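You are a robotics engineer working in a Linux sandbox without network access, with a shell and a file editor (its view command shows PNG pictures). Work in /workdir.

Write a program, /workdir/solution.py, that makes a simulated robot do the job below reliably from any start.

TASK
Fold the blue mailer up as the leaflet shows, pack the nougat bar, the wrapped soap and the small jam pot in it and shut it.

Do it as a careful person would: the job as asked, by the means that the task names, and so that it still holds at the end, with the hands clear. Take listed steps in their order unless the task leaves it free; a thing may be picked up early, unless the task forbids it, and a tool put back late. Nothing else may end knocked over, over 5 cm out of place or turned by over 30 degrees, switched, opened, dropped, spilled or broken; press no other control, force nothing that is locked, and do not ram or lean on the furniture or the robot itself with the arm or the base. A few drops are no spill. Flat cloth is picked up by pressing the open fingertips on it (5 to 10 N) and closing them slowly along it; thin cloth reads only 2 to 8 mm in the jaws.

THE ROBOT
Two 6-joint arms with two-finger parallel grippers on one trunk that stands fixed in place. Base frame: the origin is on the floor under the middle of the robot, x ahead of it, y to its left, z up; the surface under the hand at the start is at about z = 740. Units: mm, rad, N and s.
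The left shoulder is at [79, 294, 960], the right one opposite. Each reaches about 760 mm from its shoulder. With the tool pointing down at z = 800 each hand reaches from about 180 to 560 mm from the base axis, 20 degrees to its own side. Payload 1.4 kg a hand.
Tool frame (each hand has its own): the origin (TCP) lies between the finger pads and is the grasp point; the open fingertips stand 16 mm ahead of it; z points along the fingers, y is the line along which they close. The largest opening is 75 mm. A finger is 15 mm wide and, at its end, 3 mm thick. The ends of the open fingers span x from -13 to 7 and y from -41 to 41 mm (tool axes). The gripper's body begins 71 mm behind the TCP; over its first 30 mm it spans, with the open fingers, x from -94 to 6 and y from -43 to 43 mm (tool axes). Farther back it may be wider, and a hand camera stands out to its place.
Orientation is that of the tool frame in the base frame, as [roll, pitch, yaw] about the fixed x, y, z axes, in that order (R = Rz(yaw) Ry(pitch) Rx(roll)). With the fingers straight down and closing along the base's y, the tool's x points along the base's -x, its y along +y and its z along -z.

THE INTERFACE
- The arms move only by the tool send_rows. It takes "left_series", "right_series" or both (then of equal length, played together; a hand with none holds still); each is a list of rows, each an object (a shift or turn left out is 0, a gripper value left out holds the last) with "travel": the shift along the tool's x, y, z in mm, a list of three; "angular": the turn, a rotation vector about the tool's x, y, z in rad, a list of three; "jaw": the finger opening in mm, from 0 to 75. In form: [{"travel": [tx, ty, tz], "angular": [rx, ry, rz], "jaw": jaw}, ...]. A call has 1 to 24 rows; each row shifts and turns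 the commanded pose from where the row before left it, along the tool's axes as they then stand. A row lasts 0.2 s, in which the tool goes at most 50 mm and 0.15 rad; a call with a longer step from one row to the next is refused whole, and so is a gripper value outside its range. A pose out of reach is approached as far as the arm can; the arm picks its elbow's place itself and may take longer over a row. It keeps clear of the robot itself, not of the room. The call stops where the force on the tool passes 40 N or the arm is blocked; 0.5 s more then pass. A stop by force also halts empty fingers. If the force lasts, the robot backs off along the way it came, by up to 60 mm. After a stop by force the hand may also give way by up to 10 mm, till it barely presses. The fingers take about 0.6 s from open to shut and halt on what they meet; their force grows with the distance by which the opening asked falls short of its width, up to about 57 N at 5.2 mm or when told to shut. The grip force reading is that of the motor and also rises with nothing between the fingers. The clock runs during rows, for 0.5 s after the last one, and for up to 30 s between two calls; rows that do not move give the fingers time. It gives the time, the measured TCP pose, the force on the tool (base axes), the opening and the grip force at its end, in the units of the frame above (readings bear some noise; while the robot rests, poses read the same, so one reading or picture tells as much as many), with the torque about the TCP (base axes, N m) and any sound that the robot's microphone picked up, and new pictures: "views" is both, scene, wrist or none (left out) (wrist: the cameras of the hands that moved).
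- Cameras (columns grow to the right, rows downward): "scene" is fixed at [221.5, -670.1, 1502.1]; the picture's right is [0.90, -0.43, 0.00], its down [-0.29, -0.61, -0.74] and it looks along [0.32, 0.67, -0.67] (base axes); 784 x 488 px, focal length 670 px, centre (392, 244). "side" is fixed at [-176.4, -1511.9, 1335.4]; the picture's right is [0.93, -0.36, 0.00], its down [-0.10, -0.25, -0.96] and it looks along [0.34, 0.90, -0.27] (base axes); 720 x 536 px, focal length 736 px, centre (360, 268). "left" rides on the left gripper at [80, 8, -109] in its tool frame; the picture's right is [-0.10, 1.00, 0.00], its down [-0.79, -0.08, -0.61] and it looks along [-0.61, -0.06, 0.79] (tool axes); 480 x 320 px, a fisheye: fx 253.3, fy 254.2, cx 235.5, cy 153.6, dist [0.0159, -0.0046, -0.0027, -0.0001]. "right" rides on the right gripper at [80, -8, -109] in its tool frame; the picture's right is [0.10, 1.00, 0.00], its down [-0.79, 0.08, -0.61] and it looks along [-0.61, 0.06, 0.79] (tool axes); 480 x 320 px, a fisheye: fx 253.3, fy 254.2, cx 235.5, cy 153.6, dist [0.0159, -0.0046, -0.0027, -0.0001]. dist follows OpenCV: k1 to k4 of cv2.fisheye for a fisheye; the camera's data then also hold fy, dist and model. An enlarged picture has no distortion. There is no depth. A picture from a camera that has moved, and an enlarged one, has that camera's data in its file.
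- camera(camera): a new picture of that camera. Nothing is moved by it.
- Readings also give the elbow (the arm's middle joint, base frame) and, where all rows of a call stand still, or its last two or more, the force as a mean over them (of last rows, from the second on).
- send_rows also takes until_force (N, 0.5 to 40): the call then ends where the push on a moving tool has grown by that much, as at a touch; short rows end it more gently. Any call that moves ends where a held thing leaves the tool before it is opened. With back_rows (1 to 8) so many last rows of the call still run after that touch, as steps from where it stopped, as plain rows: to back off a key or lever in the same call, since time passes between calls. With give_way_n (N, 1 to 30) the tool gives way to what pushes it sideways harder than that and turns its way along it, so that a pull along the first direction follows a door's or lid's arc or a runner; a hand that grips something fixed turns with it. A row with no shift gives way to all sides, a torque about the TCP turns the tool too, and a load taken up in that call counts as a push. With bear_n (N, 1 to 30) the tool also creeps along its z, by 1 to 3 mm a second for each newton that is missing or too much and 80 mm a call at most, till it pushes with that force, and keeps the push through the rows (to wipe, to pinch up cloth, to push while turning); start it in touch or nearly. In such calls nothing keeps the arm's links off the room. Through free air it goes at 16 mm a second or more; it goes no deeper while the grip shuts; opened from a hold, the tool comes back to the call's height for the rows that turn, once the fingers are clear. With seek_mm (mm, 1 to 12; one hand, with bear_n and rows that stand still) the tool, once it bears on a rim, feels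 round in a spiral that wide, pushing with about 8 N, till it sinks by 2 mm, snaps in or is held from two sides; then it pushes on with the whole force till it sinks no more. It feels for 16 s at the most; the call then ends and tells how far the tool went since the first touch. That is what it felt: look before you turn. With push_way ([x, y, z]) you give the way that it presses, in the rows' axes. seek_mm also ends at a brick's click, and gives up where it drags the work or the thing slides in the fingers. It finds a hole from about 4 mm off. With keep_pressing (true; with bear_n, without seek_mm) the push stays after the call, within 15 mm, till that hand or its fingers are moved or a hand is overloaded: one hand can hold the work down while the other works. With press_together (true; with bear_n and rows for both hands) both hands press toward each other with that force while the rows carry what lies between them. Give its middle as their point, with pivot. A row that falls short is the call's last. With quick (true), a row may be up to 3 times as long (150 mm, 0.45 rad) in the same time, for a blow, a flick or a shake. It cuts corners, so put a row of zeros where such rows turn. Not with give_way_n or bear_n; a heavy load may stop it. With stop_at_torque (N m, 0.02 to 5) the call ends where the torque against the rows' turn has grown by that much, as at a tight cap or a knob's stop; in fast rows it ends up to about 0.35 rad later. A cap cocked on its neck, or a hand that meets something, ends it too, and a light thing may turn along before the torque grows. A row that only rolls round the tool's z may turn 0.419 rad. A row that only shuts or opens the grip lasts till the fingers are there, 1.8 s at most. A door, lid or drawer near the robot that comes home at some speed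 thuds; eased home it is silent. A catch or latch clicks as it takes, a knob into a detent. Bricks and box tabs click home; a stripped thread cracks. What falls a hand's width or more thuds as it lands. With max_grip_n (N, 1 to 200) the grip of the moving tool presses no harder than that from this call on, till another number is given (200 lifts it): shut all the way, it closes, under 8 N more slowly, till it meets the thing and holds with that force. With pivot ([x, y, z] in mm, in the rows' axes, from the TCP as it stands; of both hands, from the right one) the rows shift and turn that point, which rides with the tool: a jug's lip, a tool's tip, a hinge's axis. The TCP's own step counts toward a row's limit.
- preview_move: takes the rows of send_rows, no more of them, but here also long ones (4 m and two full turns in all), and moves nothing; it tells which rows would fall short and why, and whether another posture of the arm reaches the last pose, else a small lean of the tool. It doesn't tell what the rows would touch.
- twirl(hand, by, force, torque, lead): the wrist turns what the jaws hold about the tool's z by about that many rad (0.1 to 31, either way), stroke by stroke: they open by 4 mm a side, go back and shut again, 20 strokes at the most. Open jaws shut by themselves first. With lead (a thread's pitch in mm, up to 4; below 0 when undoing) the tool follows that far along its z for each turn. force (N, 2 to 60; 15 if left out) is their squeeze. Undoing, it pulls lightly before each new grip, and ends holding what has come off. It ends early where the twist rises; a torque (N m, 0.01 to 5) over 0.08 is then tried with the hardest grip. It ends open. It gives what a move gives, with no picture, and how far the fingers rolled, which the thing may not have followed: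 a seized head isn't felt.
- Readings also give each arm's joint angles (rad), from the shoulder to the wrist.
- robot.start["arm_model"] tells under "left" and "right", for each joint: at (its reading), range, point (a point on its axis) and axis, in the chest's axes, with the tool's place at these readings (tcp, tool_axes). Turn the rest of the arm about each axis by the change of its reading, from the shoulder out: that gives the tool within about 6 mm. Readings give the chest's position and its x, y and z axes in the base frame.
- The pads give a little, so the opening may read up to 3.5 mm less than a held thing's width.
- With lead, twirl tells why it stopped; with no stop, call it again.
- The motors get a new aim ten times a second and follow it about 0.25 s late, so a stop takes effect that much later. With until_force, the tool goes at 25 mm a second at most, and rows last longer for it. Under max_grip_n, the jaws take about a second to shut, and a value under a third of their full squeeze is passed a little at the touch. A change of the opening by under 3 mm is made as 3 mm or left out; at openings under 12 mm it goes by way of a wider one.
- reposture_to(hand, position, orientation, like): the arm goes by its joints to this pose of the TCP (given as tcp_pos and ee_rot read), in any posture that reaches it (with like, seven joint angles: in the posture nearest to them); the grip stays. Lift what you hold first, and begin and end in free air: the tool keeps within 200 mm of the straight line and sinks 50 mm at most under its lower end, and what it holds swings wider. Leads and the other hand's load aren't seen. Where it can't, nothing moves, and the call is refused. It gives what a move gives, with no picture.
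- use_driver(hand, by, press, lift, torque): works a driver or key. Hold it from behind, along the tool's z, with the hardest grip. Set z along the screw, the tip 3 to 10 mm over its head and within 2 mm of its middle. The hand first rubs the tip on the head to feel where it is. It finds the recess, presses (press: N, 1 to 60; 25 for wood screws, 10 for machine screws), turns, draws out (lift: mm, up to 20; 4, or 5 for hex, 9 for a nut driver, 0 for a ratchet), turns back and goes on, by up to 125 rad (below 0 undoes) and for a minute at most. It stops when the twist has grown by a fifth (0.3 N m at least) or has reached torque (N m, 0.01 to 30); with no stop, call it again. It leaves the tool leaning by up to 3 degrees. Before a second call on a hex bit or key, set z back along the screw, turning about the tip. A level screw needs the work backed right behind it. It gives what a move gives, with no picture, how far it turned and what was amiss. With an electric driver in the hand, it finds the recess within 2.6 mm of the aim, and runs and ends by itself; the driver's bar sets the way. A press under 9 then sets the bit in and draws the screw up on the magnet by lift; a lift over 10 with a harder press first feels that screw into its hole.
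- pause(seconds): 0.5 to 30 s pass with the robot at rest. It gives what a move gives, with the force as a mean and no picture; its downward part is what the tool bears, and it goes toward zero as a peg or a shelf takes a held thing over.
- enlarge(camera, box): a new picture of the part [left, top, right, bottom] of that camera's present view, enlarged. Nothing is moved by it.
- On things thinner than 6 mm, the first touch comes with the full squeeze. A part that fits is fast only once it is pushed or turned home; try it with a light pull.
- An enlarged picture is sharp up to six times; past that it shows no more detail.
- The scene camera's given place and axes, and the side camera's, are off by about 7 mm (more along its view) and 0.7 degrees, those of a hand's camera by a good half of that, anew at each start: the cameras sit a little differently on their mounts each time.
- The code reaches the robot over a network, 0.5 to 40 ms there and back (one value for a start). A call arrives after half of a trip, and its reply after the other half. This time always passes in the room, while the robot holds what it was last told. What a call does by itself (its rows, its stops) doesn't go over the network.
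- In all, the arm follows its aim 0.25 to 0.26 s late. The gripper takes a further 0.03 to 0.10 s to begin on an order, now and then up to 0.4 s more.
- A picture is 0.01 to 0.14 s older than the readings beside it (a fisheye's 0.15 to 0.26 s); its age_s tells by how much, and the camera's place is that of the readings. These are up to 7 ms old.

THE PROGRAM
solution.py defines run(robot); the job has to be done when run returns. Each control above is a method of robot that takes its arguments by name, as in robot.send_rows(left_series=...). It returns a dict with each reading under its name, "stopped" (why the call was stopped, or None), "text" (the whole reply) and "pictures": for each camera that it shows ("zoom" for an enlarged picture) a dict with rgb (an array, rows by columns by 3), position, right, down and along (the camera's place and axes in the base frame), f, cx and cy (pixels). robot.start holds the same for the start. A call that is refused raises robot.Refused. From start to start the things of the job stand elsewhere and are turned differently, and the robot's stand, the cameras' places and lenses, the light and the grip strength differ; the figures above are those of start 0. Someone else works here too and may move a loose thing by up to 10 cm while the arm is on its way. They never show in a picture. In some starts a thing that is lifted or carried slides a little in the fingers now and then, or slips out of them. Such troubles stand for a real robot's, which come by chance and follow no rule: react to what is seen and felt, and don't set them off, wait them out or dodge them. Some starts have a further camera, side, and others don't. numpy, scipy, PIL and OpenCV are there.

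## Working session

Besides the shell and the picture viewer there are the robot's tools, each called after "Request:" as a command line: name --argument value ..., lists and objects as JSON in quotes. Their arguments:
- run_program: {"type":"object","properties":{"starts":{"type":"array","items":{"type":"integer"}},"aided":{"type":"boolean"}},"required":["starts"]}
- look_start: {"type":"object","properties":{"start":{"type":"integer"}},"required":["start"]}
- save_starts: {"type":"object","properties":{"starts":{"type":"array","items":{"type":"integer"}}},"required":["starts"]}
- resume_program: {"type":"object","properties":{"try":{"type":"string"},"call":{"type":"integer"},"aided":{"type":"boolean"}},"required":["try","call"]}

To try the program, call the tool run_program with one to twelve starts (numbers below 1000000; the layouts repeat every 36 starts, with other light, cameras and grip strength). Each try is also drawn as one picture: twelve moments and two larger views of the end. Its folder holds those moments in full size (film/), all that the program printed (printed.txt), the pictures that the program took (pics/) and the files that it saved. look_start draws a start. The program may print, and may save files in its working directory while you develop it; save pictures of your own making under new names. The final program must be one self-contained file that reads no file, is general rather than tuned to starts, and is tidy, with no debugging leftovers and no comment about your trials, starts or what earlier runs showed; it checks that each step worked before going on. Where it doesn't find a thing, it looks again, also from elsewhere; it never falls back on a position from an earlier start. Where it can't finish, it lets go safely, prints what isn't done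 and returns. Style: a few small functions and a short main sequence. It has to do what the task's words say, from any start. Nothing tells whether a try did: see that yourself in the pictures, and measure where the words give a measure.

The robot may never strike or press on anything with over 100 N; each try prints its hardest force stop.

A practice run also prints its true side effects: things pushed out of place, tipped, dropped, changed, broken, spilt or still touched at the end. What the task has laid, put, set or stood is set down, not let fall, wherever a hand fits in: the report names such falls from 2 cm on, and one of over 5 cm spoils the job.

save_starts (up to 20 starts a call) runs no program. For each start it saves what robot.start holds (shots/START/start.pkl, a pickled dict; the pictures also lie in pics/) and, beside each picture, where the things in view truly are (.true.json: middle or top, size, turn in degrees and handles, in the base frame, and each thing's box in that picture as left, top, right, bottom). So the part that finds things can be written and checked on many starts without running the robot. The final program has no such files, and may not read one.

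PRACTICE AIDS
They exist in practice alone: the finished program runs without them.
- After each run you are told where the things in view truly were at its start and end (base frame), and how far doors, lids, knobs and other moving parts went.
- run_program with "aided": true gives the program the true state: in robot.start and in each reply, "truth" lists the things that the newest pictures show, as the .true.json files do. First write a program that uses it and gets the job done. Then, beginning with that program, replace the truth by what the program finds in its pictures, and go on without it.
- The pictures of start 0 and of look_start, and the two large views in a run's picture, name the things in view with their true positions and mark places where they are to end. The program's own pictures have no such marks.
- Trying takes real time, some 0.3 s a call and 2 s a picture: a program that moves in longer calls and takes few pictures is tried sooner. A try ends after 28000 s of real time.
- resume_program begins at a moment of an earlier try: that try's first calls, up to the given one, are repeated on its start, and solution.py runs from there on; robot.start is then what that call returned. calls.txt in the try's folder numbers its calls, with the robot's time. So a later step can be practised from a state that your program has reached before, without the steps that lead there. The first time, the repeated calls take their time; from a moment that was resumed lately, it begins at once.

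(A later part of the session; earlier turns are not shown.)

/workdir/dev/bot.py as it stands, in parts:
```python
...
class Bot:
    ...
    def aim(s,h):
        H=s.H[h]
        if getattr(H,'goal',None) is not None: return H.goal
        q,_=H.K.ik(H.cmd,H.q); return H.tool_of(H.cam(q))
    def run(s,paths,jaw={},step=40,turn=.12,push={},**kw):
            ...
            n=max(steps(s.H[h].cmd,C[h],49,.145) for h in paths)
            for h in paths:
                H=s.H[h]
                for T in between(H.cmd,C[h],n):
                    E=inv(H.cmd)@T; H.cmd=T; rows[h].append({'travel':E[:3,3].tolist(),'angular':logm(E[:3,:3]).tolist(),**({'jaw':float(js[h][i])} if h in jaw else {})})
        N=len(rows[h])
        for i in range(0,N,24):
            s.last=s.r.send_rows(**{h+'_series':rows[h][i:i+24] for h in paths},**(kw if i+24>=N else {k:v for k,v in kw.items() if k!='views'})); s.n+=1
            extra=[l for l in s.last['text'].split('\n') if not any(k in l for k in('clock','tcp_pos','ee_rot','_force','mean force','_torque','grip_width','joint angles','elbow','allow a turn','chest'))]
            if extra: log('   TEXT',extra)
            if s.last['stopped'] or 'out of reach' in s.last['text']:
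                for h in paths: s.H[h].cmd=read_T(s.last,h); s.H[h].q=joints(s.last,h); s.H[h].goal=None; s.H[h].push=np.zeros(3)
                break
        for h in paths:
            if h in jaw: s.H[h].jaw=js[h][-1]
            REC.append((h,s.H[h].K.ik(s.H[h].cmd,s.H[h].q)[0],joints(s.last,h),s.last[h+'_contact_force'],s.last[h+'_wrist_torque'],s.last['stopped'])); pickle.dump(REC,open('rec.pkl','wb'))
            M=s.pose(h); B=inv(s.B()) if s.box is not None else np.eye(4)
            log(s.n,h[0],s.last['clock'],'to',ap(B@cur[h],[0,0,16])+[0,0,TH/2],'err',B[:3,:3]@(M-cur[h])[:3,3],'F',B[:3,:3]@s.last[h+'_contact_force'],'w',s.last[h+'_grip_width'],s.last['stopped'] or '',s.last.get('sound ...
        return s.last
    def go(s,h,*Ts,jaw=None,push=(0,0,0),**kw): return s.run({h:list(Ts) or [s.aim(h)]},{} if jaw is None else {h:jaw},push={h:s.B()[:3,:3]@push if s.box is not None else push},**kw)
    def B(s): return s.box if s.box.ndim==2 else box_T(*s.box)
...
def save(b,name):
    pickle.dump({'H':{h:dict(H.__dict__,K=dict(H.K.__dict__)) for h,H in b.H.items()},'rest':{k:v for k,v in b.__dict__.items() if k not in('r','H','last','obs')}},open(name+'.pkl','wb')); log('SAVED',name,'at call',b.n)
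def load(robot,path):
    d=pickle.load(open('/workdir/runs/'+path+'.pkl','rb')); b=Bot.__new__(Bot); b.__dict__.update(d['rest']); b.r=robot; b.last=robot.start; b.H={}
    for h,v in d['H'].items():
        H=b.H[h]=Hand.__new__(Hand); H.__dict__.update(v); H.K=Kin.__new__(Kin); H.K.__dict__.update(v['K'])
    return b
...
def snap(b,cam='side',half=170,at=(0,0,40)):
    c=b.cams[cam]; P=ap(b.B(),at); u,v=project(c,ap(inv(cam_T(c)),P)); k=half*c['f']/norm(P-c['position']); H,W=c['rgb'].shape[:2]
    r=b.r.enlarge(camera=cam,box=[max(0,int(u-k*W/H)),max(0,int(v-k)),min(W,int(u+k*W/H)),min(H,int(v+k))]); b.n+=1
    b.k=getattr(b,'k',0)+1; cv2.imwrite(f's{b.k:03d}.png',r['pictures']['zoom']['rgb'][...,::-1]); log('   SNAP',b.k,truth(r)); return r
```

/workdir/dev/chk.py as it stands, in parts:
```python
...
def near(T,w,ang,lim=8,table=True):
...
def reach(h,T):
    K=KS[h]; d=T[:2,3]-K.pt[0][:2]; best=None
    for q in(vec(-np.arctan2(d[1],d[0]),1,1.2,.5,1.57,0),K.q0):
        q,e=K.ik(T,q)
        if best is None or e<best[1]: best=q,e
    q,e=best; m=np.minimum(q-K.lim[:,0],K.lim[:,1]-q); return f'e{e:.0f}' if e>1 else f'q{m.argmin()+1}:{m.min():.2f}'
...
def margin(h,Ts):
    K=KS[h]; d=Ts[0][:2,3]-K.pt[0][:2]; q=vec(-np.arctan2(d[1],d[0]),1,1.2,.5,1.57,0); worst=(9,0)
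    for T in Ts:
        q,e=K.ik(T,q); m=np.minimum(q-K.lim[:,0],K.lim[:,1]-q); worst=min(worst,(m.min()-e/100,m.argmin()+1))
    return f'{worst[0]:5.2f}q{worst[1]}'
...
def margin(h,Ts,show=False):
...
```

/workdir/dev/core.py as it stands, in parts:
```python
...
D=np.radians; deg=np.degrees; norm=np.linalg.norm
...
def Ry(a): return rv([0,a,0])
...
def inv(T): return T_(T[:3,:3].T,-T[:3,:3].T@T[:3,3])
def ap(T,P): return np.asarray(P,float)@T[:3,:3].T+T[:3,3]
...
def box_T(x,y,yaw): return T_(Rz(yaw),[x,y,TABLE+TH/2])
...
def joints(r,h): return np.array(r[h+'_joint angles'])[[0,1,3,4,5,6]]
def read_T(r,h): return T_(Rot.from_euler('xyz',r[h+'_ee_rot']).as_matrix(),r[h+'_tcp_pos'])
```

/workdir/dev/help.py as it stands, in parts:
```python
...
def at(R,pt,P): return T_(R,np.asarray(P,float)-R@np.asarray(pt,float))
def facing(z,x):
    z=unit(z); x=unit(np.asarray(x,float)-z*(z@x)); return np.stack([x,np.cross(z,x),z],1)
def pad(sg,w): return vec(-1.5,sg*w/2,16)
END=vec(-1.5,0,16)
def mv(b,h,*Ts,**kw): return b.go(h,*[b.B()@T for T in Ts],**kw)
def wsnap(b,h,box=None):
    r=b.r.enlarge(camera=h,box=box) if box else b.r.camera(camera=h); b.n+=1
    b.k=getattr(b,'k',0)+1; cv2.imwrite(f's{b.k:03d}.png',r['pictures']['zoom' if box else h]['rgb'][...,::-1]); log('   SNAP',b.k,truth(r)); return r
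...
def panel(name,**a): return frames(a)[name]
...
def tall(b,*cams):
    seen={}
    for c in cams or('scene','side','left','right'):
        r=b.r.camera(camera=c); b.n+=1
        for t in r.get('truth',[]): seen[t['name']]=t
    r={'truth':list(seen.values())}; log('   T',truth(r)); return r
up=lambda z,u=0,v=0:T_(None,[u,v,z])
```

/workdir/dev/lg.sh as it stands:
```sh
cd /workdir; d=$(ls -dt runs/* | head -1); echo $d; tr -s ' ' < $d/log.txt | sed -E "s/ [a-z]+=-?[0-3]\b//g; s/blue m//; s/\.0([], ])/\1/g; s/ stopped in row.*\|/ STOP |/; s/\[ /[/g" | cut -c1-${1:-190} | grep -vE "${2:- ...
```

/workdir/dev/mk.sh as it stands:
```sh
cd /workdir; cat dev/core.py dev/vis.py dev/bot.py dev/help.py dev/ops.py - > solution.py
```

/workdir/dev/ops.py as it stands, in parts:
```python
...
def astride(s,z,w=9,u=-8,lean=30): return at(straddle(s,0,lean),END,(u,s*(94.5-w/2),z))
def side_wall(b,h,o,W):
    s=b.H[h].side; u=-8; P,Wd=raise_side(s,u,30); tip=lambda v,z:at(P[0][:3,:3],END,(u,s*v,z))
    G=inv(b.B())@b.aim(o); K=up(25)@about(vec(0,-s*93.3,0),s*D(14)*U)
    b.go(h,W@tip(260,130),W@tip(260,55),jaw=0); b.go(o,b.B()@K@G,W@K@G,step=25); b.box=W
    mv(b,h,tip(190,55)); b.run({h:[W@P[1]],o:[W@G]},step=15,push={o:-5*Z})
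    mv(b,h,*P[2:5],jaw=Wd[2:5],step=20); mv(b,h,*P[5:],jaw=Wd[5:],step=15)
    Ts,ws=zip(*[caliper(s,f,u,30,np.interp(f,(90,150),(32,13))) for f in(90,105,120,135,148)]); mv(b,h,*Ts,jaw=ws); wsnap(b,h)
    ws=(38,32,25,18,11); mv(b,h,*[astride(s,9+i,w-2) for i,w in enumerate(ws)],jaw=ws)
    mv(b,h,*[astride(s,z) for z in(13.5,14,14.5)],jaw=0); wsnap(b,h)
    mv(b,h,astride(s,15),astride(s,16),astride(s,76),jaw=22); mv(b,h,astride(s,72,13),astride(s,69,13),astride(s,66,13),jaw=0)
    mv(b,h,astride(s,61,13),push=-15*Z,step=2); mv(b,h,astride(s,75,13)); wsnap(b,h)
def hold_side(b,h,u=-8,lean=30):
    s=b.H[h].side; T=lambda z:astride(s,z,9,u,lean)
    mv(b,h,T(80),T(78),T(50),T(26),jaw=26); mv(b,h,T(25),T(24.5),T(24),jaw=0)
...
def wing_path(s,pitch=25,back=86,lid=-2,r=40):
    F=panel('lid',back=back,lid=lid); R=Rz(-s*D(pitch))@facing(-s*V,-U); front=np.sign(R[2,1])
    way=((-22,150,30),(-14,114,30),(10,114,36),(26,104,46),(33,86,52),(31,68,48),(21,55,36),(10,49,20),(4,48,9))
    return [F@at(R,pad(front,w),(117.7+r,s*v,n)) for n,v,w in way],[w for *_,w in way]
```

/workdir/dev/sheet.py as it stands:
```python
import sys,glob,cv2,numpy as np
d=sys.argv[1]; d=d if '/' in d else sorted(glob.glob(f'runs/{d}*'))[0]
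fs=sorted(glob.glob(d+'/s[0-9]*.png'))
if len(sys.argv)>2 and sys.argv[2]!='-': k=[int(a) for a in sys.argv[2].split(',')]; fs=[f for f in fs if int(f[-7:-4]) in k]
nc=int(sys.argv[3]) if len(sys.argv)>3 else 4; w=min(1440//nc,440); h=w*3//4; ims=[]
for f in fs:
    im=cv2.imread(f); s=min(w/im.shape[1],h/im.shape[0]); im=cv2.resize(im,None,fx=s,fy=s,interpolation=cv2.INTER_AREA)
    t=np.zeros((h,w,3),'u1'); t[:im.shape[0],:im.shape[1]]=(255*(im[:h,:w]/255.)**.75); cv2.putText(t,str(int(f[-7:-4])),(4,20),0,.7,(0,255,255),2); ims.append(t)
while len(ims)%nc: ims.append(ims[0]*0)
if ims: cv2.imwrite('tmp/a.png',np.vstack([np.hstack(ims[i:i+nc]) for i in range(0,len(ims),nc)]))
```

```bash
cd /workdir; cat >> dev/ops.py <<'E'
def fold_wing(b,h,pitch,r):
    s=b.H[h].side; P,w=wing_path(s,pitch,90,0,r)
    mv(b,h,up(70,0,s*30)@P[0],P[0],jaw=w[0]); mv(b,h,*P[1:],jaw=w[1:],step=15)
    mv(b,h,*[up(k)@P[-1] for k in(.5,1,0)],jaw=0)
def leave_wing(b,h,pitch,r):
    s=b.H[h].side; P,w=wing_path(s,pitch,90,0,r)
    mv(b,h,*P[-2:3:-1],up(0,0,s*45)@P[4],up(70,0,s*70)@P[4],jaw=w[-2:3:-1]+[w[4]]*2)
def on_tuck(lid,tuck,d,gam,w=None):
    F=panel('lid',back=90,lid=lid); p=ap(inv(F)@panel('tuck',back=90,lid=lid,tuck=tuck),(227.5+d,-20,-TH/2))
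    R=Ry(D(gam))@facing(-U,-V); w=w or (p[2]+TH/2)/np.cos(D(gam))
    return F@at(R,pad(np.sign(R[2,1]),w),p),w
def on_lid(lid,r,gam,w):
    R=Ry(D(gam))@facing(-U,-V); return panel('lid',back=90,lid=lid)@at(R,pad(-np.sign(R[2,1]),w),(117.7+r,-20,-TH/2))
E
cat > tmp/w2.py <<'E'
exec(open('/workdir/dev/chk.py').read())
W=box_T(400,-70,0)
for pitch,r in((15,35),(15,45),(20,35),(25,35)):
    P,w=wing_path(1,pitch,90,0,r); print(pitch,r,[near(P[-1],5,dict(back=90,front=90,tuck=t,wingL=175,outerL=90,topL=90,innerL=90,bearL=90,fearL=90),6) for t in(120,)])
    print('   ',near(P[0],w[0],dict(back=90,front=90,outerL=90,topL=90,innerL=90,bearL=90,fearL=90),10))
Ts=[]
for lid,t,d,g in((0,-15,40,-15),(0,20,42,-15),(0,60,42,-10),(0,90,36,-5),(0,118,31,0),(20,118,31,10),(45,118,31,25),(68,118,31,38)):
    T,w=on_tuck(lid,t,d,g,None if t>100 else 46); Ts.append(W@T)
    print(lid,t,ap(T,END),T[:3,2].round(2).tolist(),round(w),reach('right',W@T),near(T,w,dict(back=90,lid=lid,front=90,tuck=t,wingL=95,wingR=95,outerL=90,topL=90,innerL=90,bearL=90,fearL=90,outerR=90,topR=90,innerR=90,bearR=90,fearR=90),3))
for lid,r,g,w in((68,76,38,38),(72,80,45,60),(80,88,58,60),(90,95,70,60)):
    T=on_lid(lid,r,g,w); Ts.append(W@T); print(lid,ap(T,END),T[:3,2].round(2).tolist(),reach('right',W@T))
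print(margin('right',Ts,True))
E
python3 tmp/w2.py
```

```text
15 35 [{'f+:lid': 2, 'f+:wingL': 2, 'g+:lid': 2, 'g+:tuck': 4, 'g+:wingL': 2, 'f-:lid': 1, 'f-:tuck': 4, 'f-:wingL': -2, 'g-:lid': 1, 'g-:tuck': 2, 'g-:wingL': 1}]
    {}
15 45 [{'f+:lid': 2, 'f+:tuck': 3, 'f+:wingL': 2, 'g+:lid': 2, 'g+:tuck': 2, 'g+:wingL': 2, 'f-:lid': 1, 'f-:tuck': 0, 'f-:wingL': -2, 'g-:lid': 1, 'g-:tuck': 1, 'g-:wingL': 1}]
    {}
20 35 [{'f+:lid': 2, 'f+:tuck': 5, 'f+:wingL': 2, 'g+:lid': 2, 'g+:tuck': 2, 'g+:wingL': 2, 'f-:lid': 1, 'f-:tuck': 2, 'f-:wingL': -2, 'g-:lid': 1, 'g-:tuck': -4, 'g-:wingL': 0}]
    {}
25 35 [{'f+:lid': 2, 'f+:tuck': 4, 'f+:wingL': 2, 'g+:lid': 2, 'g+:tuck': 2, 'g+:wingL': 2, 'f-:lid': 1, 'f-:tuck': 1, 'f-:wingL': -2, 'g-:lid': 1, 'g-:tuck': -8, 'g-:wingL': 0}]
    {}
0 -15 [ 90.3 -20.  215.3] [0.26, 0.0, -0.97] 46 q4:0.24 {'f+:tuck': -2}
0 20 [ 65.5 -20.  216.8] [0.26, 0.0, -0.97] 46 q4:0.30 {'f+:tuck': -4}
0 60 [ 43.4 -20.  197.1] [0.17, 0.0, -0.98] 46 q4:0.29 {'f+:tuck': -2}
0 90 [ 43.4 -20.  174.3] [0.09, 0.0, -1.0] 46 q4:0.25 {'f+:tuck': 0}
0 118 [ 43.1 -20.  157.6] [-0.0, 0.0, -1.0] 29 q4:0.17 {'f+:tuck': 0, 'f-:lid': 0, 'f-:tuck': 0}
20 118 [ 11.9 -20.  144.8] [0.17, 0.0, -0.98] 30 q4:0.55 {'f+:tuck': 0, 'f-:lid': 0}
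45 118 [-16.3 -20.  115.1] [0.34, 0.0, -0.94] 32 q4:0.90 {'f+:tuck': 0, 'f-:lid': 0}
68 118 [-27.3 -20.   80.6] [0.5, 0.0, -0.87] 37 q3:0.93 {'f+:tuck': 0, 'f-:lid': 1}
68 [-30.  -20.   81.3] [0.5, 0.0, -0.87] q3:0.92
72 [-45.9 -20.   73.5] [0.45, 0.0, -0.89] q3:0.91
80 [-57.8 -20.   66.5] [0.37, 0.0, -0.93] q3:0.94
90 [-66.7 -20.   52.2] [0.34, 0.0, -0.94] q3:0.92
[0.58, 0.72, 0.9, 1.3, 1.71, -1.0] [0.87, 0.4, 2.13, 0.38, 1.84, -0.73]
 0.17q4
```

```bash
cd /workdir; sh dev/mk.sh <<'E'
def run(robot):
    b=load(robot,'045_start1/tray'); S=lambda:snap(b,half=190,at=(0,0,90))
    mv(b,'right',astride(-1,130),up(0,-30,-120)@astride(-1,160))
    G=inv(b.B())@b.aim('left'); W=box_T(400,-70,0); b.go('left',up(8)@b.B()@G,up(8)@W@G,step=25); b.box=W; mv(b,'left',G,push=-4*Z); tall(b,'scene')
    mv(b,'right',astride(-1,120)); hold_side(b,'right'); mv(b,'right',astride(-1,23.5),push=-6*Z)
    mv(b,'left',up(1)@G,up(2)@G,up(3)@G,up(70,-30)@G,up(110,-40,90)@G,jaw=26); tall(b,'scene'); save(b,'hold')
    fold_wing(b,'left',15,35); S(); G=inv(b.B())@b.aim('right')
    mv(b,'right',up(1)@G,up(2)@G,up(3)@G,up(70,-30)@G,up(110,-40,-90)@G,jaw=26)
    mv(b,'left',inv(b.B())@b.aim('left'),push=-8*Z)
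    fold_wing(b,'right',35,45); S(); leave_wing(b,'right',35,45); S(); save(b,'wings')
    P=[on_tuck(0,t,d,g,46)[0] for t,d,g in((-20,40,-15),(0,42,-15),(20,42,-15),(40,43,-12),(60,42,-10),(75,40,-8),(90,36,-5))]
    mv(b,'right',up(45,0,-110)@P[0],up(45)@P[0],P[0],jaw=46); mv(b,'right',*P[1:4],step=15); S(); mv(b,'right',*P[4:],step=15); S()
    T,w=on_tuck(0,118,31,0); mv(b,'right',on_tuck(0,105,33,0,40)[0],T,jaw=[40,w]); S(); save(b,'tuck')
E
```

```text
(no output)
```

Request:
resume_program --try "045_start1" --call 220 --aided true

```text
start 1: the program ran to its end; ended at 317 s after 29 calls; force stops 4, the hardest at 60 N; side effects: gift mailer flap is still touched; picture: runs/046_start1/film.png
truly, at the start (base frame, mm): blue mailer middle [357.0, -116.0, 741.0], turned -90.0 degrees; nougat bar middle [606.0, 113.0, 748.0], turned 103.0 degrees; blue mailer inside top [361.0, -116.0, 743.0], turned -90.0 degrees; wrapped soap middle [484.0, 109.0, 750.0], turned -23.0 degrees; small jam pot middle [332.0, 160.0, 755.0], turned -97.0 degrees; blue mailer front wall middle [270.0, -116.0, 741.0], turned to 0.0 degrees (shut 90.0, open 0.0); blue mailer right front ear middle [271.0, -231.0, 741.0], turned to -0.0 degrees (shut 90.0, open 0.0); blue mailer right outer wall middle [356.0, -240.0, 741.0], turned to -0.0 degrees (shut 90.0, open 0.0); blue mailer left front ear middle [272.0, -1.0, 741.0], turned to -0.0 degrees (shut 90.0, open 0.0); blue mailer back wall middle [444.0, -117.0, 741.0], turned to -0.0 degrees (shut 90.0, open 0.0); blue mailer left outer wall middle [358.0, 8.0, 741.0], turned to -0.0 degrees (shut 90.0, open 0.0); blue mailer right wall top middle [356.0, -274.0, 741.0], turned to 0.0 degrees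 (shut 90.0, open 0.0); blue mailer right back ear middle [442.0, -232.0, 741.0], turned to 0.0 degrees (shut 90.0, open 0.0); blue mailer left wall top middle [358.0, 42.0, 741.0], turned to 0.0 degrees (shut 90.0, open 0.0); blue mailer right inner wall middle [356.0, -307.0, 741.0], turned to 0.0 degrees (shut 90.0, open 0.0); blue mailer left back ear middle [443.0, -2.0, 741.0], turned to 0.0 degrees (shut 90.0, open 0.0)
truly, at the end (base frame, mm): blue mailer middle [381.0, -59.0, 748.0], turned -83.0 degrees; nougat bar middle [606.0, 113.0, 748.0], turned 103.0 degrees; blue mailer inside top [385.0, -59.0, 750.0], turned -83.0 degrees; wrapped soap middle [482.0, 110.0, 750.0], turned -23.0 degrees; small jam pot middle [332.0, 160.0, 755.0], turned -97.0 degrees; blue mailer lid middle [417.0, -55.0, 869.0], turned to 3.0 degrees (shut 90.0, open 0.0); blue mailer tuck flap middle [401.0, -57.0, 949.0], turned to 1.9 degrees (shut 90.0, open 0.0); blue mailer right lid wing middle [430.0, -158.0, 870.0], turned to 0.5 degrees (shut 90.0, open 0.0); blue mailer back wall middle [432.0, -53.0, 785.0], turned to 91.3 degrees (shut 90.0, open 0.0); blue mailer left lid wing middle [405.0, 49.0, 870.0], turned to -0.2 degrees (shut 90.0, open 0.0); blue mailer left back ear middle [397.0, 34.0, 780.0], turned to 89.5 degrees (shut 90.0, open 0.0); blue mailer left wall top middle [363.0, 30.0, 809.0], turned to 92.1 degrees (shut 90.0, open 0.0); blue mailer left inner wall middle [367.0, 26.0, 779.0], turned to 87.2 degrees (shut 90.0, open 0.0); blue mailer left outer wall middle [366.0, 33.0, 779.0], turned to 89.6 degrees (shut 90.0, open 0.0); blue mailer right inner wall middle [386.0, -167.0, 810.0], turned to 58.7 degrees (shut 90.0, open 0.0); blue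 mailer right back ear middle [419.0, -146.0, 780.0], turned to 87.3 degrees (shut 90.0, open 0.0)
truly, parts that move: blue mailer front wall turns from 90 (shut) to 0 (open) degrees: 0 at the start, 0 to 88.8 on the way, 88.8 at the end; blue mailer right front ear turns from 90 (shut) to 0 (open) degrees: -0 at the start, -0 to 91.8 on the way, 86.6 at the end; blue mailer right outer wall turns from 90 (shut) to 0 (open) degrees: -0 at the start, -0 to 90.4 on the way, 45.2 at the end; blue mailer left front ear turns from 90 (shut) to 0 (open) degrees: -0 at the start, -0 to 90 on the way, 89.5 at the end; blue mailer back wall turns from 90 (shut) to 0 (open) degrees: -0 at the start, -0 to 91.3 on the way, 91.3 at the end; blue mailer left outer wall turns from 90 (shut) to 0 (open) degrees: -0 at the start, -0 to 90.4 on the way, 89.6 at the end; blue mailer right wall top turns from 90 (shut) to 0 (open) degrees: 0 at the start, 0 to 99.1 on the way, 53 at the end; blue mailer right back ear turns from 90 (shut) to 0 (open) degrees: 0 at the start, 0 to 91.7 on the way, 87.3 at the end
```

```bash
cd /workdir; sh dev/lg.sh 210 XXX - 3 | sed -E 's/ (liw|low|lwt|rwt|lfe|lbe|rfe|rbe|riw|row)=(8[7-9]|9[0-3])//g'
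```

```text
runs/046_start1
 TEXT ['stops so far: 1, the hardest at 40 N']
221 r 277.4 to [-39.3 -210. 160.5] err [0.9 0.8 -1.9] F [1.4 0.9 -0.2] w 0 | fw=89 bw=89 rwt=49 riw=59 [397, -188, 746] yaw-101 tilt3
 TEXT ['stops so far: 1, the hardest at 40 N']
222 l 279.3 to [-43. 190.4 32.5] err [12.4 -4. 8.2] F [4.7 -4. -2.6] w 8.6 | fw=89 bw=89 rfe=86 rbe=86 [400, -81, 754] yaw-91 tilt2
 TEXT ['stops so far: 1, the hardest at 40 N']
223 l 280.2 to [-9.3 90. 24.5] err [9.2 -4.1 6.4] F [0.7 -2.1 3.3] w 8.6 | fw=89 bw=89 rfe=86 rbe=86 [398, -79, 745] yaw-91 tilt2
 T fw=89 bw=89 rfe=86 rbe=86 [398, -79, 745] yaw-91 tilt2
 TEXT ['stops so far: 1, the hardest at 40 N']
225 r 282 to [-9.3 -90. 120.5] err [-2.4 0.9 -1. ] F [-4.6 -2.5 -0.3] w 0 | riw=59 rwt=49 rfe=86 fw=89 [399, -79, 745] yaw-91 tilt2
 TEXT ['stops so far: 2, the hardest at 54 N', 'stopped in row 4 (right hand): the force on the tool passed its limit at 54 N (the readings are from after the stop); the commanded pose is now the measured one']
226 r 283.4 to [-9.3 -90. 26.5] err [5.1 2.7 37.4] F [-4.7 -1.5 7.5] w 25.9 STOP | riw=61 rfe=85 rwt=60 row=48 rbe=85 [406, -75, 742] yaw-89 tilt1
 TEXT ['stops so far: 3, the hardest at 54 N', 'stopped in row 2 (right hand): the force on the tool passed its limit at 52 N (the readings are from after the stop); the commanded pose is now the measured one']
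227 r 284.3 to [-9.3 -90. 24.5] err [11.6 3. 42.8] F [-5. -1.4 6.6] w 9.8 STOP | riw=70 rwt=52 row=45 [407, -72, 742] yaw-89 tilt1
 TEXT ['stops so far: 4, the hardest at 60 N', 'stopped in row 2 (right hand): the force on the tool passed its limit at 60 N (the readings are from after the stop); the commanded pose is now the measured one']
228 r 285.2 to [-9.3 -90. 24. ] err [13.1 3.2 42.6] F [-7.3 -3.6 11.4] w 9.8 STOP | riw=78 rwt=43 row=46 [408, -71, 742] yaw-88 tilt0
 TEXT ['stops so far: 4, the hardest at 60 N']
229 l 287.6 to [-49.3 180. 134.5] err [7.2 -3.7 6.8] F [2.9 -3.9 0.5] w 25.9 | riw=77 rwt=44 row=46 fw=89 bw=89 [408, -71, 741] yaw-88 tilt0
 T riw=77 rwt=44 row=46 fw=89 bw=89 [408, -71, 741] yaw-88 tilt0
SAVED hold at call 230
 TEXT ['stops so far: 4, the hardest at 60 N']
231 l 291.6 to [93.5 150.4 96. ] err [10.5 -0.8 21.2] F [0.5 1.1 3. ] w 29.8 | riw=77 rwt=44 row=47 fw=89 bw=89 [408, -71, 741] yaw-88 tilt0
 TEXT ['stops so far: 4, the hardest at 60 N']
232 l 294.8 to [57. 48.4 96. ] err [12.2 -1.3 19.1] F [-1.7 1.6 0.9] w 9.4 | riw=70 rwt=51 row=46 fw=89 bw=91 [391, -74, 741] yaw-75 tilt0
 TEXT ['stops so far: 4, the hardest at 60 N']
233 l 296.1 to [57. 48.4 96. ] err [11.8 -1.9 18.9] F [-2.3 0.5 0.7] w 0 | riw=70 rwt=51 row=46 bw=91 fw=89 [391, -74, 741] yaw-75 tilt0
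 SNAP 35 riw=70 rwt=51 row=46 bw=91 fw=89 [391, -74, 741] yaw-75 tilt0
 TEXT ['stops so far: 4, the hardest at 60 N']
235 r 298.5 to [-35.3 -176.8 177.1] err [-0.6 -0.4 -4.5] F [0.8 1. -1.9] w 25.9 | bw=91 riw=59 [391, -75, 741] yaw-76 tilt0
 TEXT ['stops so far: 4, the hardest at 60 N']
236 l 299.5 to [57. 48.4 96. ] err [9.6 6.1 -2.7] F [-4.4 1.4 1.9] w 0 | bw=91 riw=59 [391, -75, 741] yaw-76 tilt0
 unreachable right [493.5 -264. 925.4] 7.6 [-0.2 0.8 1. 1.5 0.6 -1.9]
 TEXT ['stops so far: 4, the hardest at 60 N']
237 r 303.3 to [93.5 -150.9 106.2] err [-1.3 -0.6 -4.3] F [2.8 -2. 1. ] w 30 | bw=91 rwt=53 riw=59 [391, -75, 741] yaw-76 tilt0
 TEXT ['stops so far: 4, the hardest at 60 N']
238 r 306.5 to [57. -48.9 106.2] err [-2.5 -0.3 -4.2] F [-2.2 -1.1 1.4] w 8.2 | riw=59 bw=91 rwt=53 row=45 [386, -65, 741] yaw-80 tilt0
 TEXT ['stops so far: 4, the hardest at 60 N']
239 r 307.6 to [57. -48.9 106.2] err [-6.7 -0.6 -4. ] F [-0.2 -2.9 2.3] w 3.4 | llw=13 riw=59 bw=91 rwt=53 row=45 [384, -59, 742] yaw-84 tilt0
 SNAP 36 llw=13 riw=59 bw=91 rwt=53 row=45 [384, -59, 742] yaw-84 tilt0
 TEXT ['stops so far: 4, the hardest at 60 N']
241 r 309.8 to [49.5 -156.9 176.2] err [-0.9 0.9 -6.2] F [-1.5 1.2 -2.3] w 51.8 | bw=91 riw=59 rwt=53 [382, -59, 741] yaw-83 tilt0
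 SNAP 37 bw=91 riw=59 rwt=53 [382, -59, 741] yaw-83 tilt0
SAVED wings at call 242
 unreachable right [489.4 -91.5 1015.8] 51.6 [0.6 1. 0.1 1.5 1.7 -1. ]
 unreachable right [489.4 -91.5 993.3] 458.5 [0.6 2.1 0. 1.5 1.7 -1. ]
 unreachable right [489.4 -91.5 970.8] 437.8 [0.6 2.1 0. 1.5 1.7 -1. ]
 TEXT ['right hand out of reach, approached as far as the arm can: row 12 (row 12: joint 4 at its end (1 is at the shoulder); short by 25 mm and 0 rad)', 'stops so far: 4, the hardest at 60 N']
243 r 312.9 to [93.6 -21.5 215.4] err [-1.1 -26. 39.7] F [-0.9 -0.1 1.1] w 45.8 | bw=91 [382, -59, 741] yaw-83 tilt0
 TEXT ['stops so far: 4, the hardest at 60 N']
244 r 314.7 to [52.3 -21.5 210.8] err [3.1 -0.2 -1.1] F [7.8 3.7 3.2] w 45.8 | l=7 bw=91 [382, -59, 741] yaw-83 tilt0
 SNAP 38 l=7 bw=91 [382, -59, 742] yaw-83 tilt0
 TEXT ['stops so far: 4, the hardest at 60 N']
246 r 315.9 to [43.4 -21.5 175.5] err [0.5 -0.4 -1.3] F [-8. -5. -2.5] w 45.8 | l=5 bw=91 riw=59 [381, -59, 750] yaw-83 tilt8
 SNAP 39 l=5 bw=91 riw=59 [381, -59, 750] yaw-83 tilt8
 TEXT ['stops so far: 4, the hardest at 60 N']
248 r 317.4 to [43.1 -21.5 158.8] err [0.7 -0.7 -0.6] F [0.9 0. 0.6] w 28.8 | bw=91 riw=59 [381, -59, 748] yaw-83 tilt7
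 SNAP 40 bw=91 riw=59 [381, -59, 748] yaw-83 tilt7
SAVED tuck at call 249
```

View /workdir/tmp/a.png

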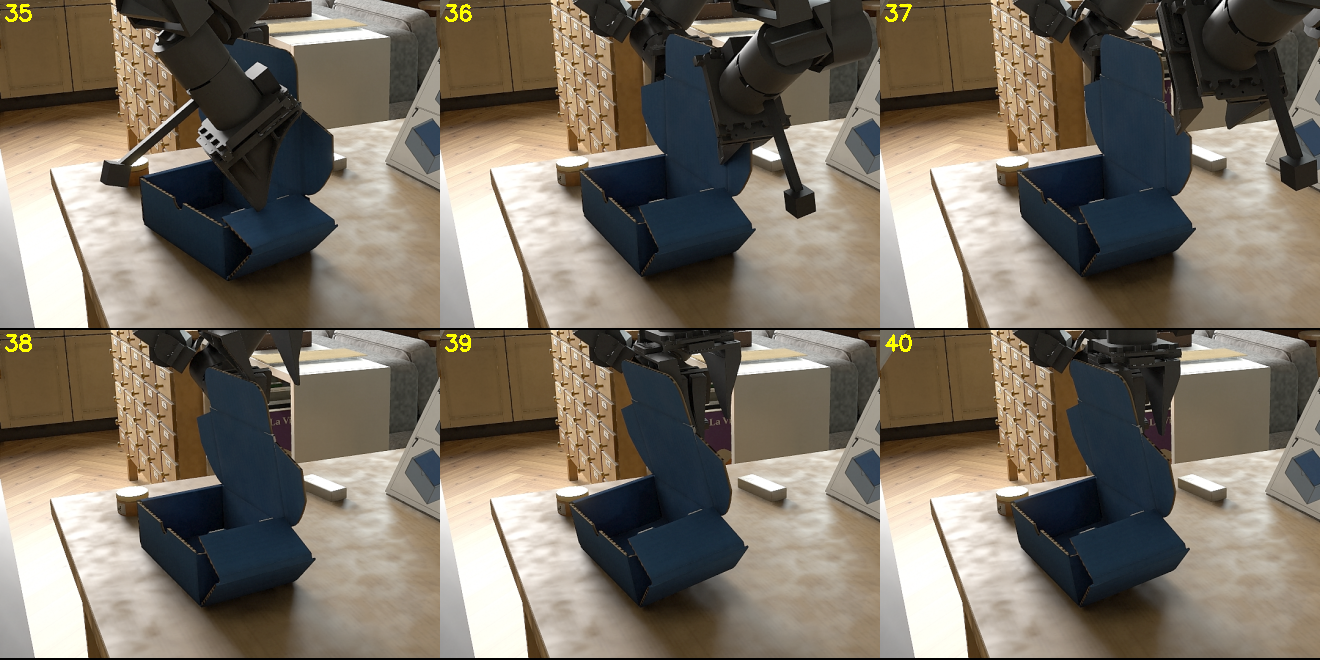

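```bash
cd /workdir; python3 - <<'E'
s=open('dev/bot.py').read()
s=s.replace("for h in paths: s.H[h].cmd=read_T(s.last,h); s.H[h].q=joints(s.last,h); s.H[h].goal=None; s.H[h].push=np.zeros(3)","for h in(s.H if s.last['stopped'] else paths): s.H[h].cmd=read_T(s.last,h); s.H[h].q=joints(s.last,h); s.H[h].goal=None; s.H[h].push=np.zeros(3)")
s=s.replace("'allow a turn','chest'","'allow a turn','chest','stops so far'")
open('dev/bot.py','w').write(s)
s=open('dev/ops.py').read()
s=s.replace("    mv(b,h,astride(s,61,13),push=-15*Z,step=2); mv(b,h,astride(s,75,13)); wsnap(b,h)\n","""    for f in(6,10,14):
        if 'click' in mv(b,h,*[astride(s,62-k,13) for k in(0,.2,.4)],push=-f*Z,step=1.5)['text']: break
    mv(b,h,astride(s,80,13),step=6); wsnap(b,h)
""")
open('dev/ops.py','w').write(s)
E
sh dev/mk.sh <<'E'
def run(robot):
    b=load(robot,'045_start1/left'); S=lambda:snap(b,half=190,at=(0,0,90))
    side_wall(b,'right','left',box_T(400,-175,D(-10)))
    mv(b,'right',astride(-1,130),up(0,-30,-120)@astride(-1,160)); tall(b,'scene'); save(b,'tray')
    G=inv(b.B())@b.aim('left'); W=box_T(400,-70,0); b.go('left',up(8)@b.B()@G,up(8)@W@G,step=25); b.box=W; mv(b,'left',G,push=-4*Z); tall(b,'scene'); S()
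E
```

```text
(no output)
```

Request:
resume_program --try "045_start1" --call 201 --aided true

```text
start 1: the program ran to its end; ended at 284 s after 24 calls; force stops 0; side effects: gift mailer left side is still touched; gift mailer left inner is still touched; picture: runs/047_start1/film.png
truly, at the start (base frame, mm): blue mailer middle [357.0, -116.0, 741.0], turned -90.0 degrees; nougat bar middle [606.0, 113.0, 748.0], turned 103.0 degrees; blue mailer inside top [361.0, -116.0, 743.0], turned -90.0 degrees; wrapped soap middle [484.0, 109.0, 750.0], turned -23.0 degrees; small jam pot middle [332.0, 160.0, 755.0], turned -97.0 degrees; blue mailer front wall middle [270.0, -116.0, 741.0], turned to 0.0 degrees (shut 90.0, open 0.0); blue mailer right front ear middle [271.0, -231.0, 741.0], turned to -0.0 degrees (shut 90.0, open 0.0); blue mailer right outer wall middle [356.0, -240.0, 741.0], turned to -0.0 degrees (shut 90.0, open 0.0); blue mailer left front ear middle [272.0, -1.0, 741.0], turned to -0.0 degrees (shut 90.0, open 0.0); blue mailer back wall middle [444.0, -117.0, 741.0], turned to -0.0 degrees (shut 90.0, open 0.0); blue mailer left outer wall middle [358.0, 8.0, 741.0], turned to -0.0 degrees (shut 90.0, open 0.0); blue mailer right wall top middle [356.0, -274.0, 741.0], turned to 0.0 degrees (shut 90.0, open 0.0); blue mailer right back ear middle [442.0, -232.0, 741.0], turned to 0.0 degrees (shut 90.0, open 0.0); blue mailer left wall top middle [358.0, 42.0, 741.0], turned to 0.0 degrees (shut 90.0, open 0.0); blue mailer right inner wall middle [356.0, -307.0, 741.0], turned to 0.0 degrees (shut 90.0, open 0.0); blue mailer left back ear middle [443.0, -2.0, 741.0], turned to 0.0 degrees (shut 90.0, open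 0.0)
truly, at the end (base frame, mm): blue mailer middle [396.0, -74.0, 741.0], turned -91.0 degrees; nougat bar middle [606.0, 113.0, 748.0], turned 103.0 degrees; blue mailer inside top [400.0, -74.0, 743.0], turned -91.0 degrees; wrapped soap middle [482.0, 110.0, 750.0], turned -23.0 degrees; small jam pot middle [332.0, 160.0, 755.0], turned -97.0 degrees; blue mailer left inner wall middle [397.0, 13.0, 772.0], turned to 90.0 degrees (shut 90.0, open 0.0); blue mailer left outer wall middle [397.0, 20.0, 772.0], turned to 90.3 degrees (shut 90.0, open 0.0); blue mailer left wall top middle [397.0, 16.0, 802.0], turned to 90.5 degrees (shut 90.0, open 0.0); blue mailer left front ear middle [365.0, 17.0, 771.0], turned to 89.8 degrees (shut 90.0, open 0.0); blue mailer left back ear middle [429.0, 16.0, 771.0], turned to 89.8 degrees (shut 90.0, open 0.0); blue mailer front wall middle [339.0, -73.0, 772.0], turned to 89.1 degrees (shut 90.0, open 0.0); blue mailer left lid wing middle [457.0, 30.0, 858.0], turned to 0.0 degrees (shut 90.0, open 0.0); blue mailer back wall middle [453.0, -74.0, 772.0], turned to 89.1 degrees (shut 90.0, open 0.0); blue mailer lid middle [456.0, -74.0, 857.0], turned to -1.4 degrees (shut 90.0, open 0.0); blue mailer right inner wall middle [395.0, -160.0, 772.0], turned to 86.4 degrees (shut 90.0, open 0.0); blue mailer right wall top middle [395.0, -164.0, 802.0], turned to 93.0 degrees (shut 90.0, open 0.0)
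truly, parts that move: blue mailer front wall turns from 90 (shut) to 0 (open) degrees: 0 at the start, 0 to 89.1 on the way, 89.1 at the end; blue mailer right front ear turns from 90 (shut) to 0 (open) degrees: -0 at the start, -0 to 91.8 on the way, 89.5 at the end; blue mailer right outer wall turns from 90 (shut) to 0 (open) degrees: -0 at the start, -0 to 90.4 on the way, 89.5 at the end; blue mailer left front ear turns from 90 (shut) to 0 (open) degrees: -0 at the start, -0 to 90 on the way, 89.8 at the end; blue mailer back wall turns from 90 (shut) to 0 (open) degrees: -0 at the start, -0 to 89.1 on the way, 89.1 at the end; blue mailer left outer wall turns from 90 (shut) to 0 (open) degrees: -0 at the start, -0 to 90.4 on the way, 90.3 at the end; blue mailer right wall top turns from 90 (shut) to 0 (open) degrees: 0 at the start, 0 to 99 on the way, 93 at the end; blue mailer right back ear turns from 90 (shut) to 0 (open) degrees: 0 at the start, 0 to 91.7 on the way, 89.5 at the end
```

```bash
cd /workdir; sed -i 's#| cut -c1#| sed -E "s/ (liw|low|lwt|rwt|lfe|lbe|rfe|rbe|riw|row|fw|bw)=(8[7-9]|9[0-2])//g" | cut -c1#' dev/lg.sh; sh dev/lg.sh 210 XXX - 3
```

```text
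runs/047_start1
202 r 257.9 to [71.8 -246.7 55.7] err [1.1 -0.3 -1.4] F [-0.7 -2.1 1.2] w 0 | [384, -181, 742] yaw-115 tilt0
203 l 259.6 to [-20.2 96.4 49.6] err [4.9 0.3 -0.8] F [5.1 -2.6 -2.5] w 8.6 | [397, -177, 782] yaw-101 tilt13
204 r 260.6 to [-9.3 -189.4 55.7] err [0.9 -1.6 -1.3] F [2.3 -2.9 -2.6] w 0 | [397, -175, 782] yaw-101 tilt13
205 r 261.8 to [-9.3 -179.4 62.7] err [0.6 -1.8 -2.4] F [0.2 -2.5 0.9] w 0 | 
205 l 261.8 to [-9.3 90. 24.5] err [4.9 -1.7 2. ] F [-4.5 3.9 11.7] w 8.6 | riw=8 rwt=9 row=32 rfe=84 [398, -181, 743] yaw-100 tilt1
206 r 263.3 to [-9.3 -118. 81.2] err [1.4 -2. -1.2] F [0.2 -1. 0.9] w 69.4 | rwt=7 riw=6 [398, -181, 743] yaw-100 tilt1
207 r 264.9 to [-9.3 -70.5 58.3] err [4.6 -4. -0.3] F [-0.9 -6. 4. ] w 69.6 | rwt=57 riw=12 [400, -179, 741] yaw-100 tilt0
208 r 267.3 to [-9.3 -76.6 17.6] err [6.2 -1.1 1.8] F [-1.5 -2.2 3.9] w 36.2 | riw=48 rwt=99 [400, -178, 741] yaw-100 tilt0
 SNAP 31 riw=48 rwt=99 [400, -178, 741] yaw-100 tilt0
 TEXT ['stopped in row 6 (right hand): the held thing left the tool; the commanded pose is now the measured one']
210 r 269.7 to [-9.3 -90. 13.5] err [5.5 0.5 -0. ] F [2.5 0.2 -0.1] w 11.3 STOP | riw=109 rwt=69 [400, -177, 741] yaw-100 tilt0
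211 r 270.9 to [-9.3 -90. 15. ] err [4.8 -2.2 -0.2] F [0.3 1.9 0.3] w 8.4 | riw=107 rwt=73 [399, -178, 742] yaw-101 tilt0
 SNAP 32 riw=107 rwt=73 [399, -178, 742] yaw-101 tilt0
213 r 272.4 to [-9.3 -90. 76.5] err [-0.8 -1.7 -1.3] F [0.3 0.2 -3.6] w 22.6 | rwt=76 riw=103 [399, -179, 742] yaw-101 tilt0
 TEXT ['heard: click, click']
214 r 273.6 to [-9.3 -88. 66.5] err [-0.4 -0.4 0.8] F [-0.7 -1.1 5. ] w 0 | rwt=81 riw=98 [399, -179, 742] yaw-101 tilt0
215 r 275.1 to [-9.3 -88. 62.1] err [-0.7 -0.6 1.3] F [-7.7 -0.2 22.4] w 0 | rwt=94 riw=86 [399, -178, 742] yaw-100 tilt0
216 r 276.4 to [-9.3 -88. 62.1] err [-1.8 -0.8 -0.5] F [-5.1 -1. 22.2] w 0 | rwt=94 riw=86 [399, -178, 742] yaw-100 tilt0
217 r 277.8 to [-9.3 -88. 62.1] err [-2.9 -0.9 -1.9] F [-4.6 -1.2 26. ] w 0 | rwt=94 riw=86 [399, -178, 741] yaw-100 tilt0
218 r 279.1 to [-9.3 -88. 80.5] err [0.2 -0.8 -0.5] F [-3.7 0.1 -0.7] w 0 | rwt=93 riw=86 [399, -178, 741] yaw-100 tilt0
 SNAP 33 rwt=93 riw=86 [399, -178, 741] yaw-100 tilt0
220 r 281 to [-39.3 -210. 160.5] err [0.5 -1.6 -0.3] F [-1.8 2.1 -2.7] w 0 | rwt=93 [399, -179, 741] yaw-100 tilt0
 T rwt=93 [399, -179, 741] yaw-100 tilt0
SAVED tray at call 221
222 l 282.8 to [-36.1 192.9 36.9] err [-2. -0.8 -3.3] F [2.7 -3.7 -1.8] w 8.6 | riw=86 rwt=93 [395, -73, 744] yaw-91 tilt1
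223 l 283.7 to [-2.1 91.2 28.9] err [-2.1 0.5 -1.5] F [-0.5 -0.8 10.7] w 8.6 | riw=86 rwt=93 [396, -74, 741] yaw-91 tilt0
 T riw=86 rwt=93 [396, -74, 741] yaw-91 tilt0
 SNAP 34 riw=86 rwt=93 [396, -74, 741] yaw-91 tilt0
```

```bash
cd /workdir; python3 - <<'E'
s=open('dev/ops.py').read()
s=s.replace("""mv(b,h,astride(s,72,13),astride(s,69,13),astride(s,66,13),jaw=0)
    for f in(6,10,14):
        if 'click' in mv(b,h,*[astride(s,62-k,13) for k in(0,.2,.4)],push=-f*Z,step=1.5)['text']: break
""","""r=mv(b,h,astride(s,72,13),astride(s,69,13),astride(s,66,13),jaw=0)
    for f in(4,9,14):
        if f>4 and 'click' in r['text']+r0['text']: break
        r0=r; r=mv(b,h,*[astride(s,62-k,13) for k in(0,.2,.4)],push=-f*Z,step=1.5)
""")
open('dev/ops.py','w').write(s)
E
sh dev/mk.sh <<'E'
def run(robot):
    b=load(robot,'047_start1/tray'); S=lambda:snap(b,half=190,at=(0,0,90))
    G=inv(b.B())@b.aim('left'); W=box_T(400,-70,0); b.go('left',up(8)@b.B()@G,up(8)@W@G,step=25); b.box=W; mv(b,'left',G,push=-4*Z); tall(b,'scene'); b.box=box_T(397,-72,D(-1))
    mv(b,'right',astride(-1,120)); hold_side(b,'right'); mv(b,'right',astride(-1,23.5),push=-6*Z)
    mv(b,'left',up(1)@G,up(2)@G,up(3)@G,up(70,-30)@G,up(110,-40,90)@G,jaw=26); tall(b,'scene'); save(b,'hold')
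    fold_wing(b,'left',15,35); S(); G=inv(b.B())@b.aim('right')
    mv(b,'right',up(1)@G,up(2)@G,up(3)@G,up(70,-30)@G,up(110,-40,-90)@G,jaw=26)
    mv(b,'left',inv(b.B())@b.aim('left'),push=-8*Z)
    fold_wing(b,'right',35,45); S(); leave_wing(b,'right',35,45); S(); save(b,'wings')
    P=[on_tuck(0,t,d,g,46)[0] for t,d,g in((-20,40,-15),(0,42,-15),(20,42,-15),(40,43,-12),(60,42,-10),(75,40,-8),(90,36,-5))]
    mv(b,'right',up(0,0,-110)@P[0],P[0],jaw=46); mv(b,'right',*P[1:4],step=15); S(); mv(b,'right',*P[4:],step=15); S()
    T,w=on_tuck(0,118,31,0); mv(b,'right',on_tuck(0,105,33,0,40)[0],T,jaw=[40,w]); S(); save(b,'tuck')
E
```

```text
(no output)
```

Request:
resume_program --try "047_start1" --call 221 --aided true

```text
start 1: the program ran to its end; ended at 321 s after 28 calls; force stops 0; side effects: gift mailer lid is still touched; gift mailer left dust is still touched; gift mailer flap is still touched; picture: runs/048_start1/film.png
truly, at the start (base frame, mm): blue mailer middle [357.0, -116.0, 741.0], turned -90.0 degrees; nougat bar middle [606.0, 113.0, 748.0], turned 103.0 degrees; blue mailer inside top [361.0, -116.0, 743.0], turned -90.0 degrees; wrapped soap middle [484.0, 109.0, 750.0], turned -23.0 degrees; small jam pot middle [332.0, 160.0, 755.0], turned -97.0 degrees; blue mailer front wall middle [270.0, -116.0, 741.0], turned to 0.0 degrees (shut 90.0, open 0.0); blue mailer right front ear middle [271.0, -231.0, 741.0], turned to -0.0 degrees (shut 90.0, open 0.0); blue mailer right outer wall middle [356.0, -240.0, 741.0], turned to -0.0 degrees (shut 90.0, open 0.0); blue mailer left front ear middle [272.0, -1.0, 741.0], turned to -0.0 degrees (shut 90.0, open 0.0); blue mailer back wall middle [444.0, -117.0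, 741.0], turned to -0.0 degrees (shut 90.0, open 0.0); blue mailer left outer wall middle [358.0, 8.0, 741.0], turned to -0.0 degrees (shut 90.0, open 0.0); blue mailer right wall top middle [356.0, -274.0, 741.0], turned to 0.0 degrees (shut 90.0, open 0.0); blue mailer right back ear middle [442.0, -232.0, 741.0], turned to 0.0 degrees (shut 90.0, open 0.0); blue mailer left wall top middle [358.0, 42.0, 741.0], turned to 0.0 degrees (shut 90.0, open 0.0); blue mailer right inner wall middle [356.0, -307.0, 741.0], turned to 0.0 degrees (shut 90.0, open 0.0); blue mailer left back ear middle [443.0, -2.0, 741.0], turned to 0.0 degrees (shut 90.0, open 0.0)
truly, at the end (base frame, mm): blue mailer middle [396.0, -78.0, 741.0], turned -90.0 degrees; nougat bar middle [606.0, 113.0, 748.0], turned 103.0 degrees; blue mailer inside top [400.0, -78.0, 743.0], turned -90.0 degrees; wrapped soap middle [482.0, 110.0, 750.0], turned -23.0 degrees; small jam pot middle [332.0, 160.0, 755.0], turned -97.0 degrees; blue mailer left lid wing middle [445.0, -19.0, 858.0], turned to 172.0 degrees (shut 90.0, open 0.0); blue mailer tuck flap middle [435.0, -78.0, 937.0], turned to 20.9 degrees (shut 90.0, open 0.0); blue mailer left wall top middle [396.0, 12.0, 803.0], turned to 89.6 degrees (shut 90.0, open 0.0); blue mailer lid middle [448.0, -78.0, 857.0], turned to 1.7 degrees (shut 90.0, open 0.0); blue mailer left back ear middle [427.0, 12.0, 770.0], turned to 89.5 degrees (shut 90.0, open 0.0); blue mailer left inner wall middle [396.0, 8.0, 773.0], turned to 89.7 degrees (shut 90.0, open 0.0); blue mailer left outer wall middle [396.0, 16.0, 772.0], turned to 89.5 degrees (shut 90.0, open 0.0); blue mailer back wall middle [451.0, -78.0, 772.0], turned to 91.1 degrees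 (shut 90.0, open 0.0); blue mailer right lid wing middle [425.0, -159.0, 857.0], turned to 93.6 degrees (shut 90.0, open 0.0); blue mailer left front ear middle [364.0, 12.0, 771.0], turned to 89.5 degrees (shut 90.0, open 0.0); blue mailer front wall middle [339.0, -77.0, 772.0], turned to 89.4 degrees (shut 90.0, open 0.0)
truly, parts that move: blue mailer front wall turns from 90 (shut) to 0 (open) degrees: 0 at the start, 0 to 89.4 on the way, 89.4 at the end; blue mailer right front ear turns from 90 (shut) to 0 (open) degrees: -0 at the start, -0 to 90 on the way, 89.8 at the end; blue mailer right outer wall turns from 90 (shut) to 0 (open) degrees: -0 at the start, -0 to 90.4 on the way, 90.3 at the end; blue mailer left front ear turns from 90 (shut) to 0 (open) degrees: -0 at the start, -0 to 89.9 on the way, 89.5 at the end; blue mailer back wall turns from 90 (shut) to 0 (open) degrees: -0 at the start, -0 to 91.1 on the way, 91.1 at the end; blue mailer left outer wall turns from 90 (shut) to 0 (open) degrees: -0 at the start, -0 to 90.4 on the way, 89.5 at the end; blue mailer right wall top turns from 90 (shut) to 0 (open) degrees: 0 at the start, 0 to 99 on the way, 92.7 at the end; blue mailer right back ear turns from 90 (shut) to 0 (open) degrees: 0 at the start, 0 to 90 on the way, 89.5 at the end
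```

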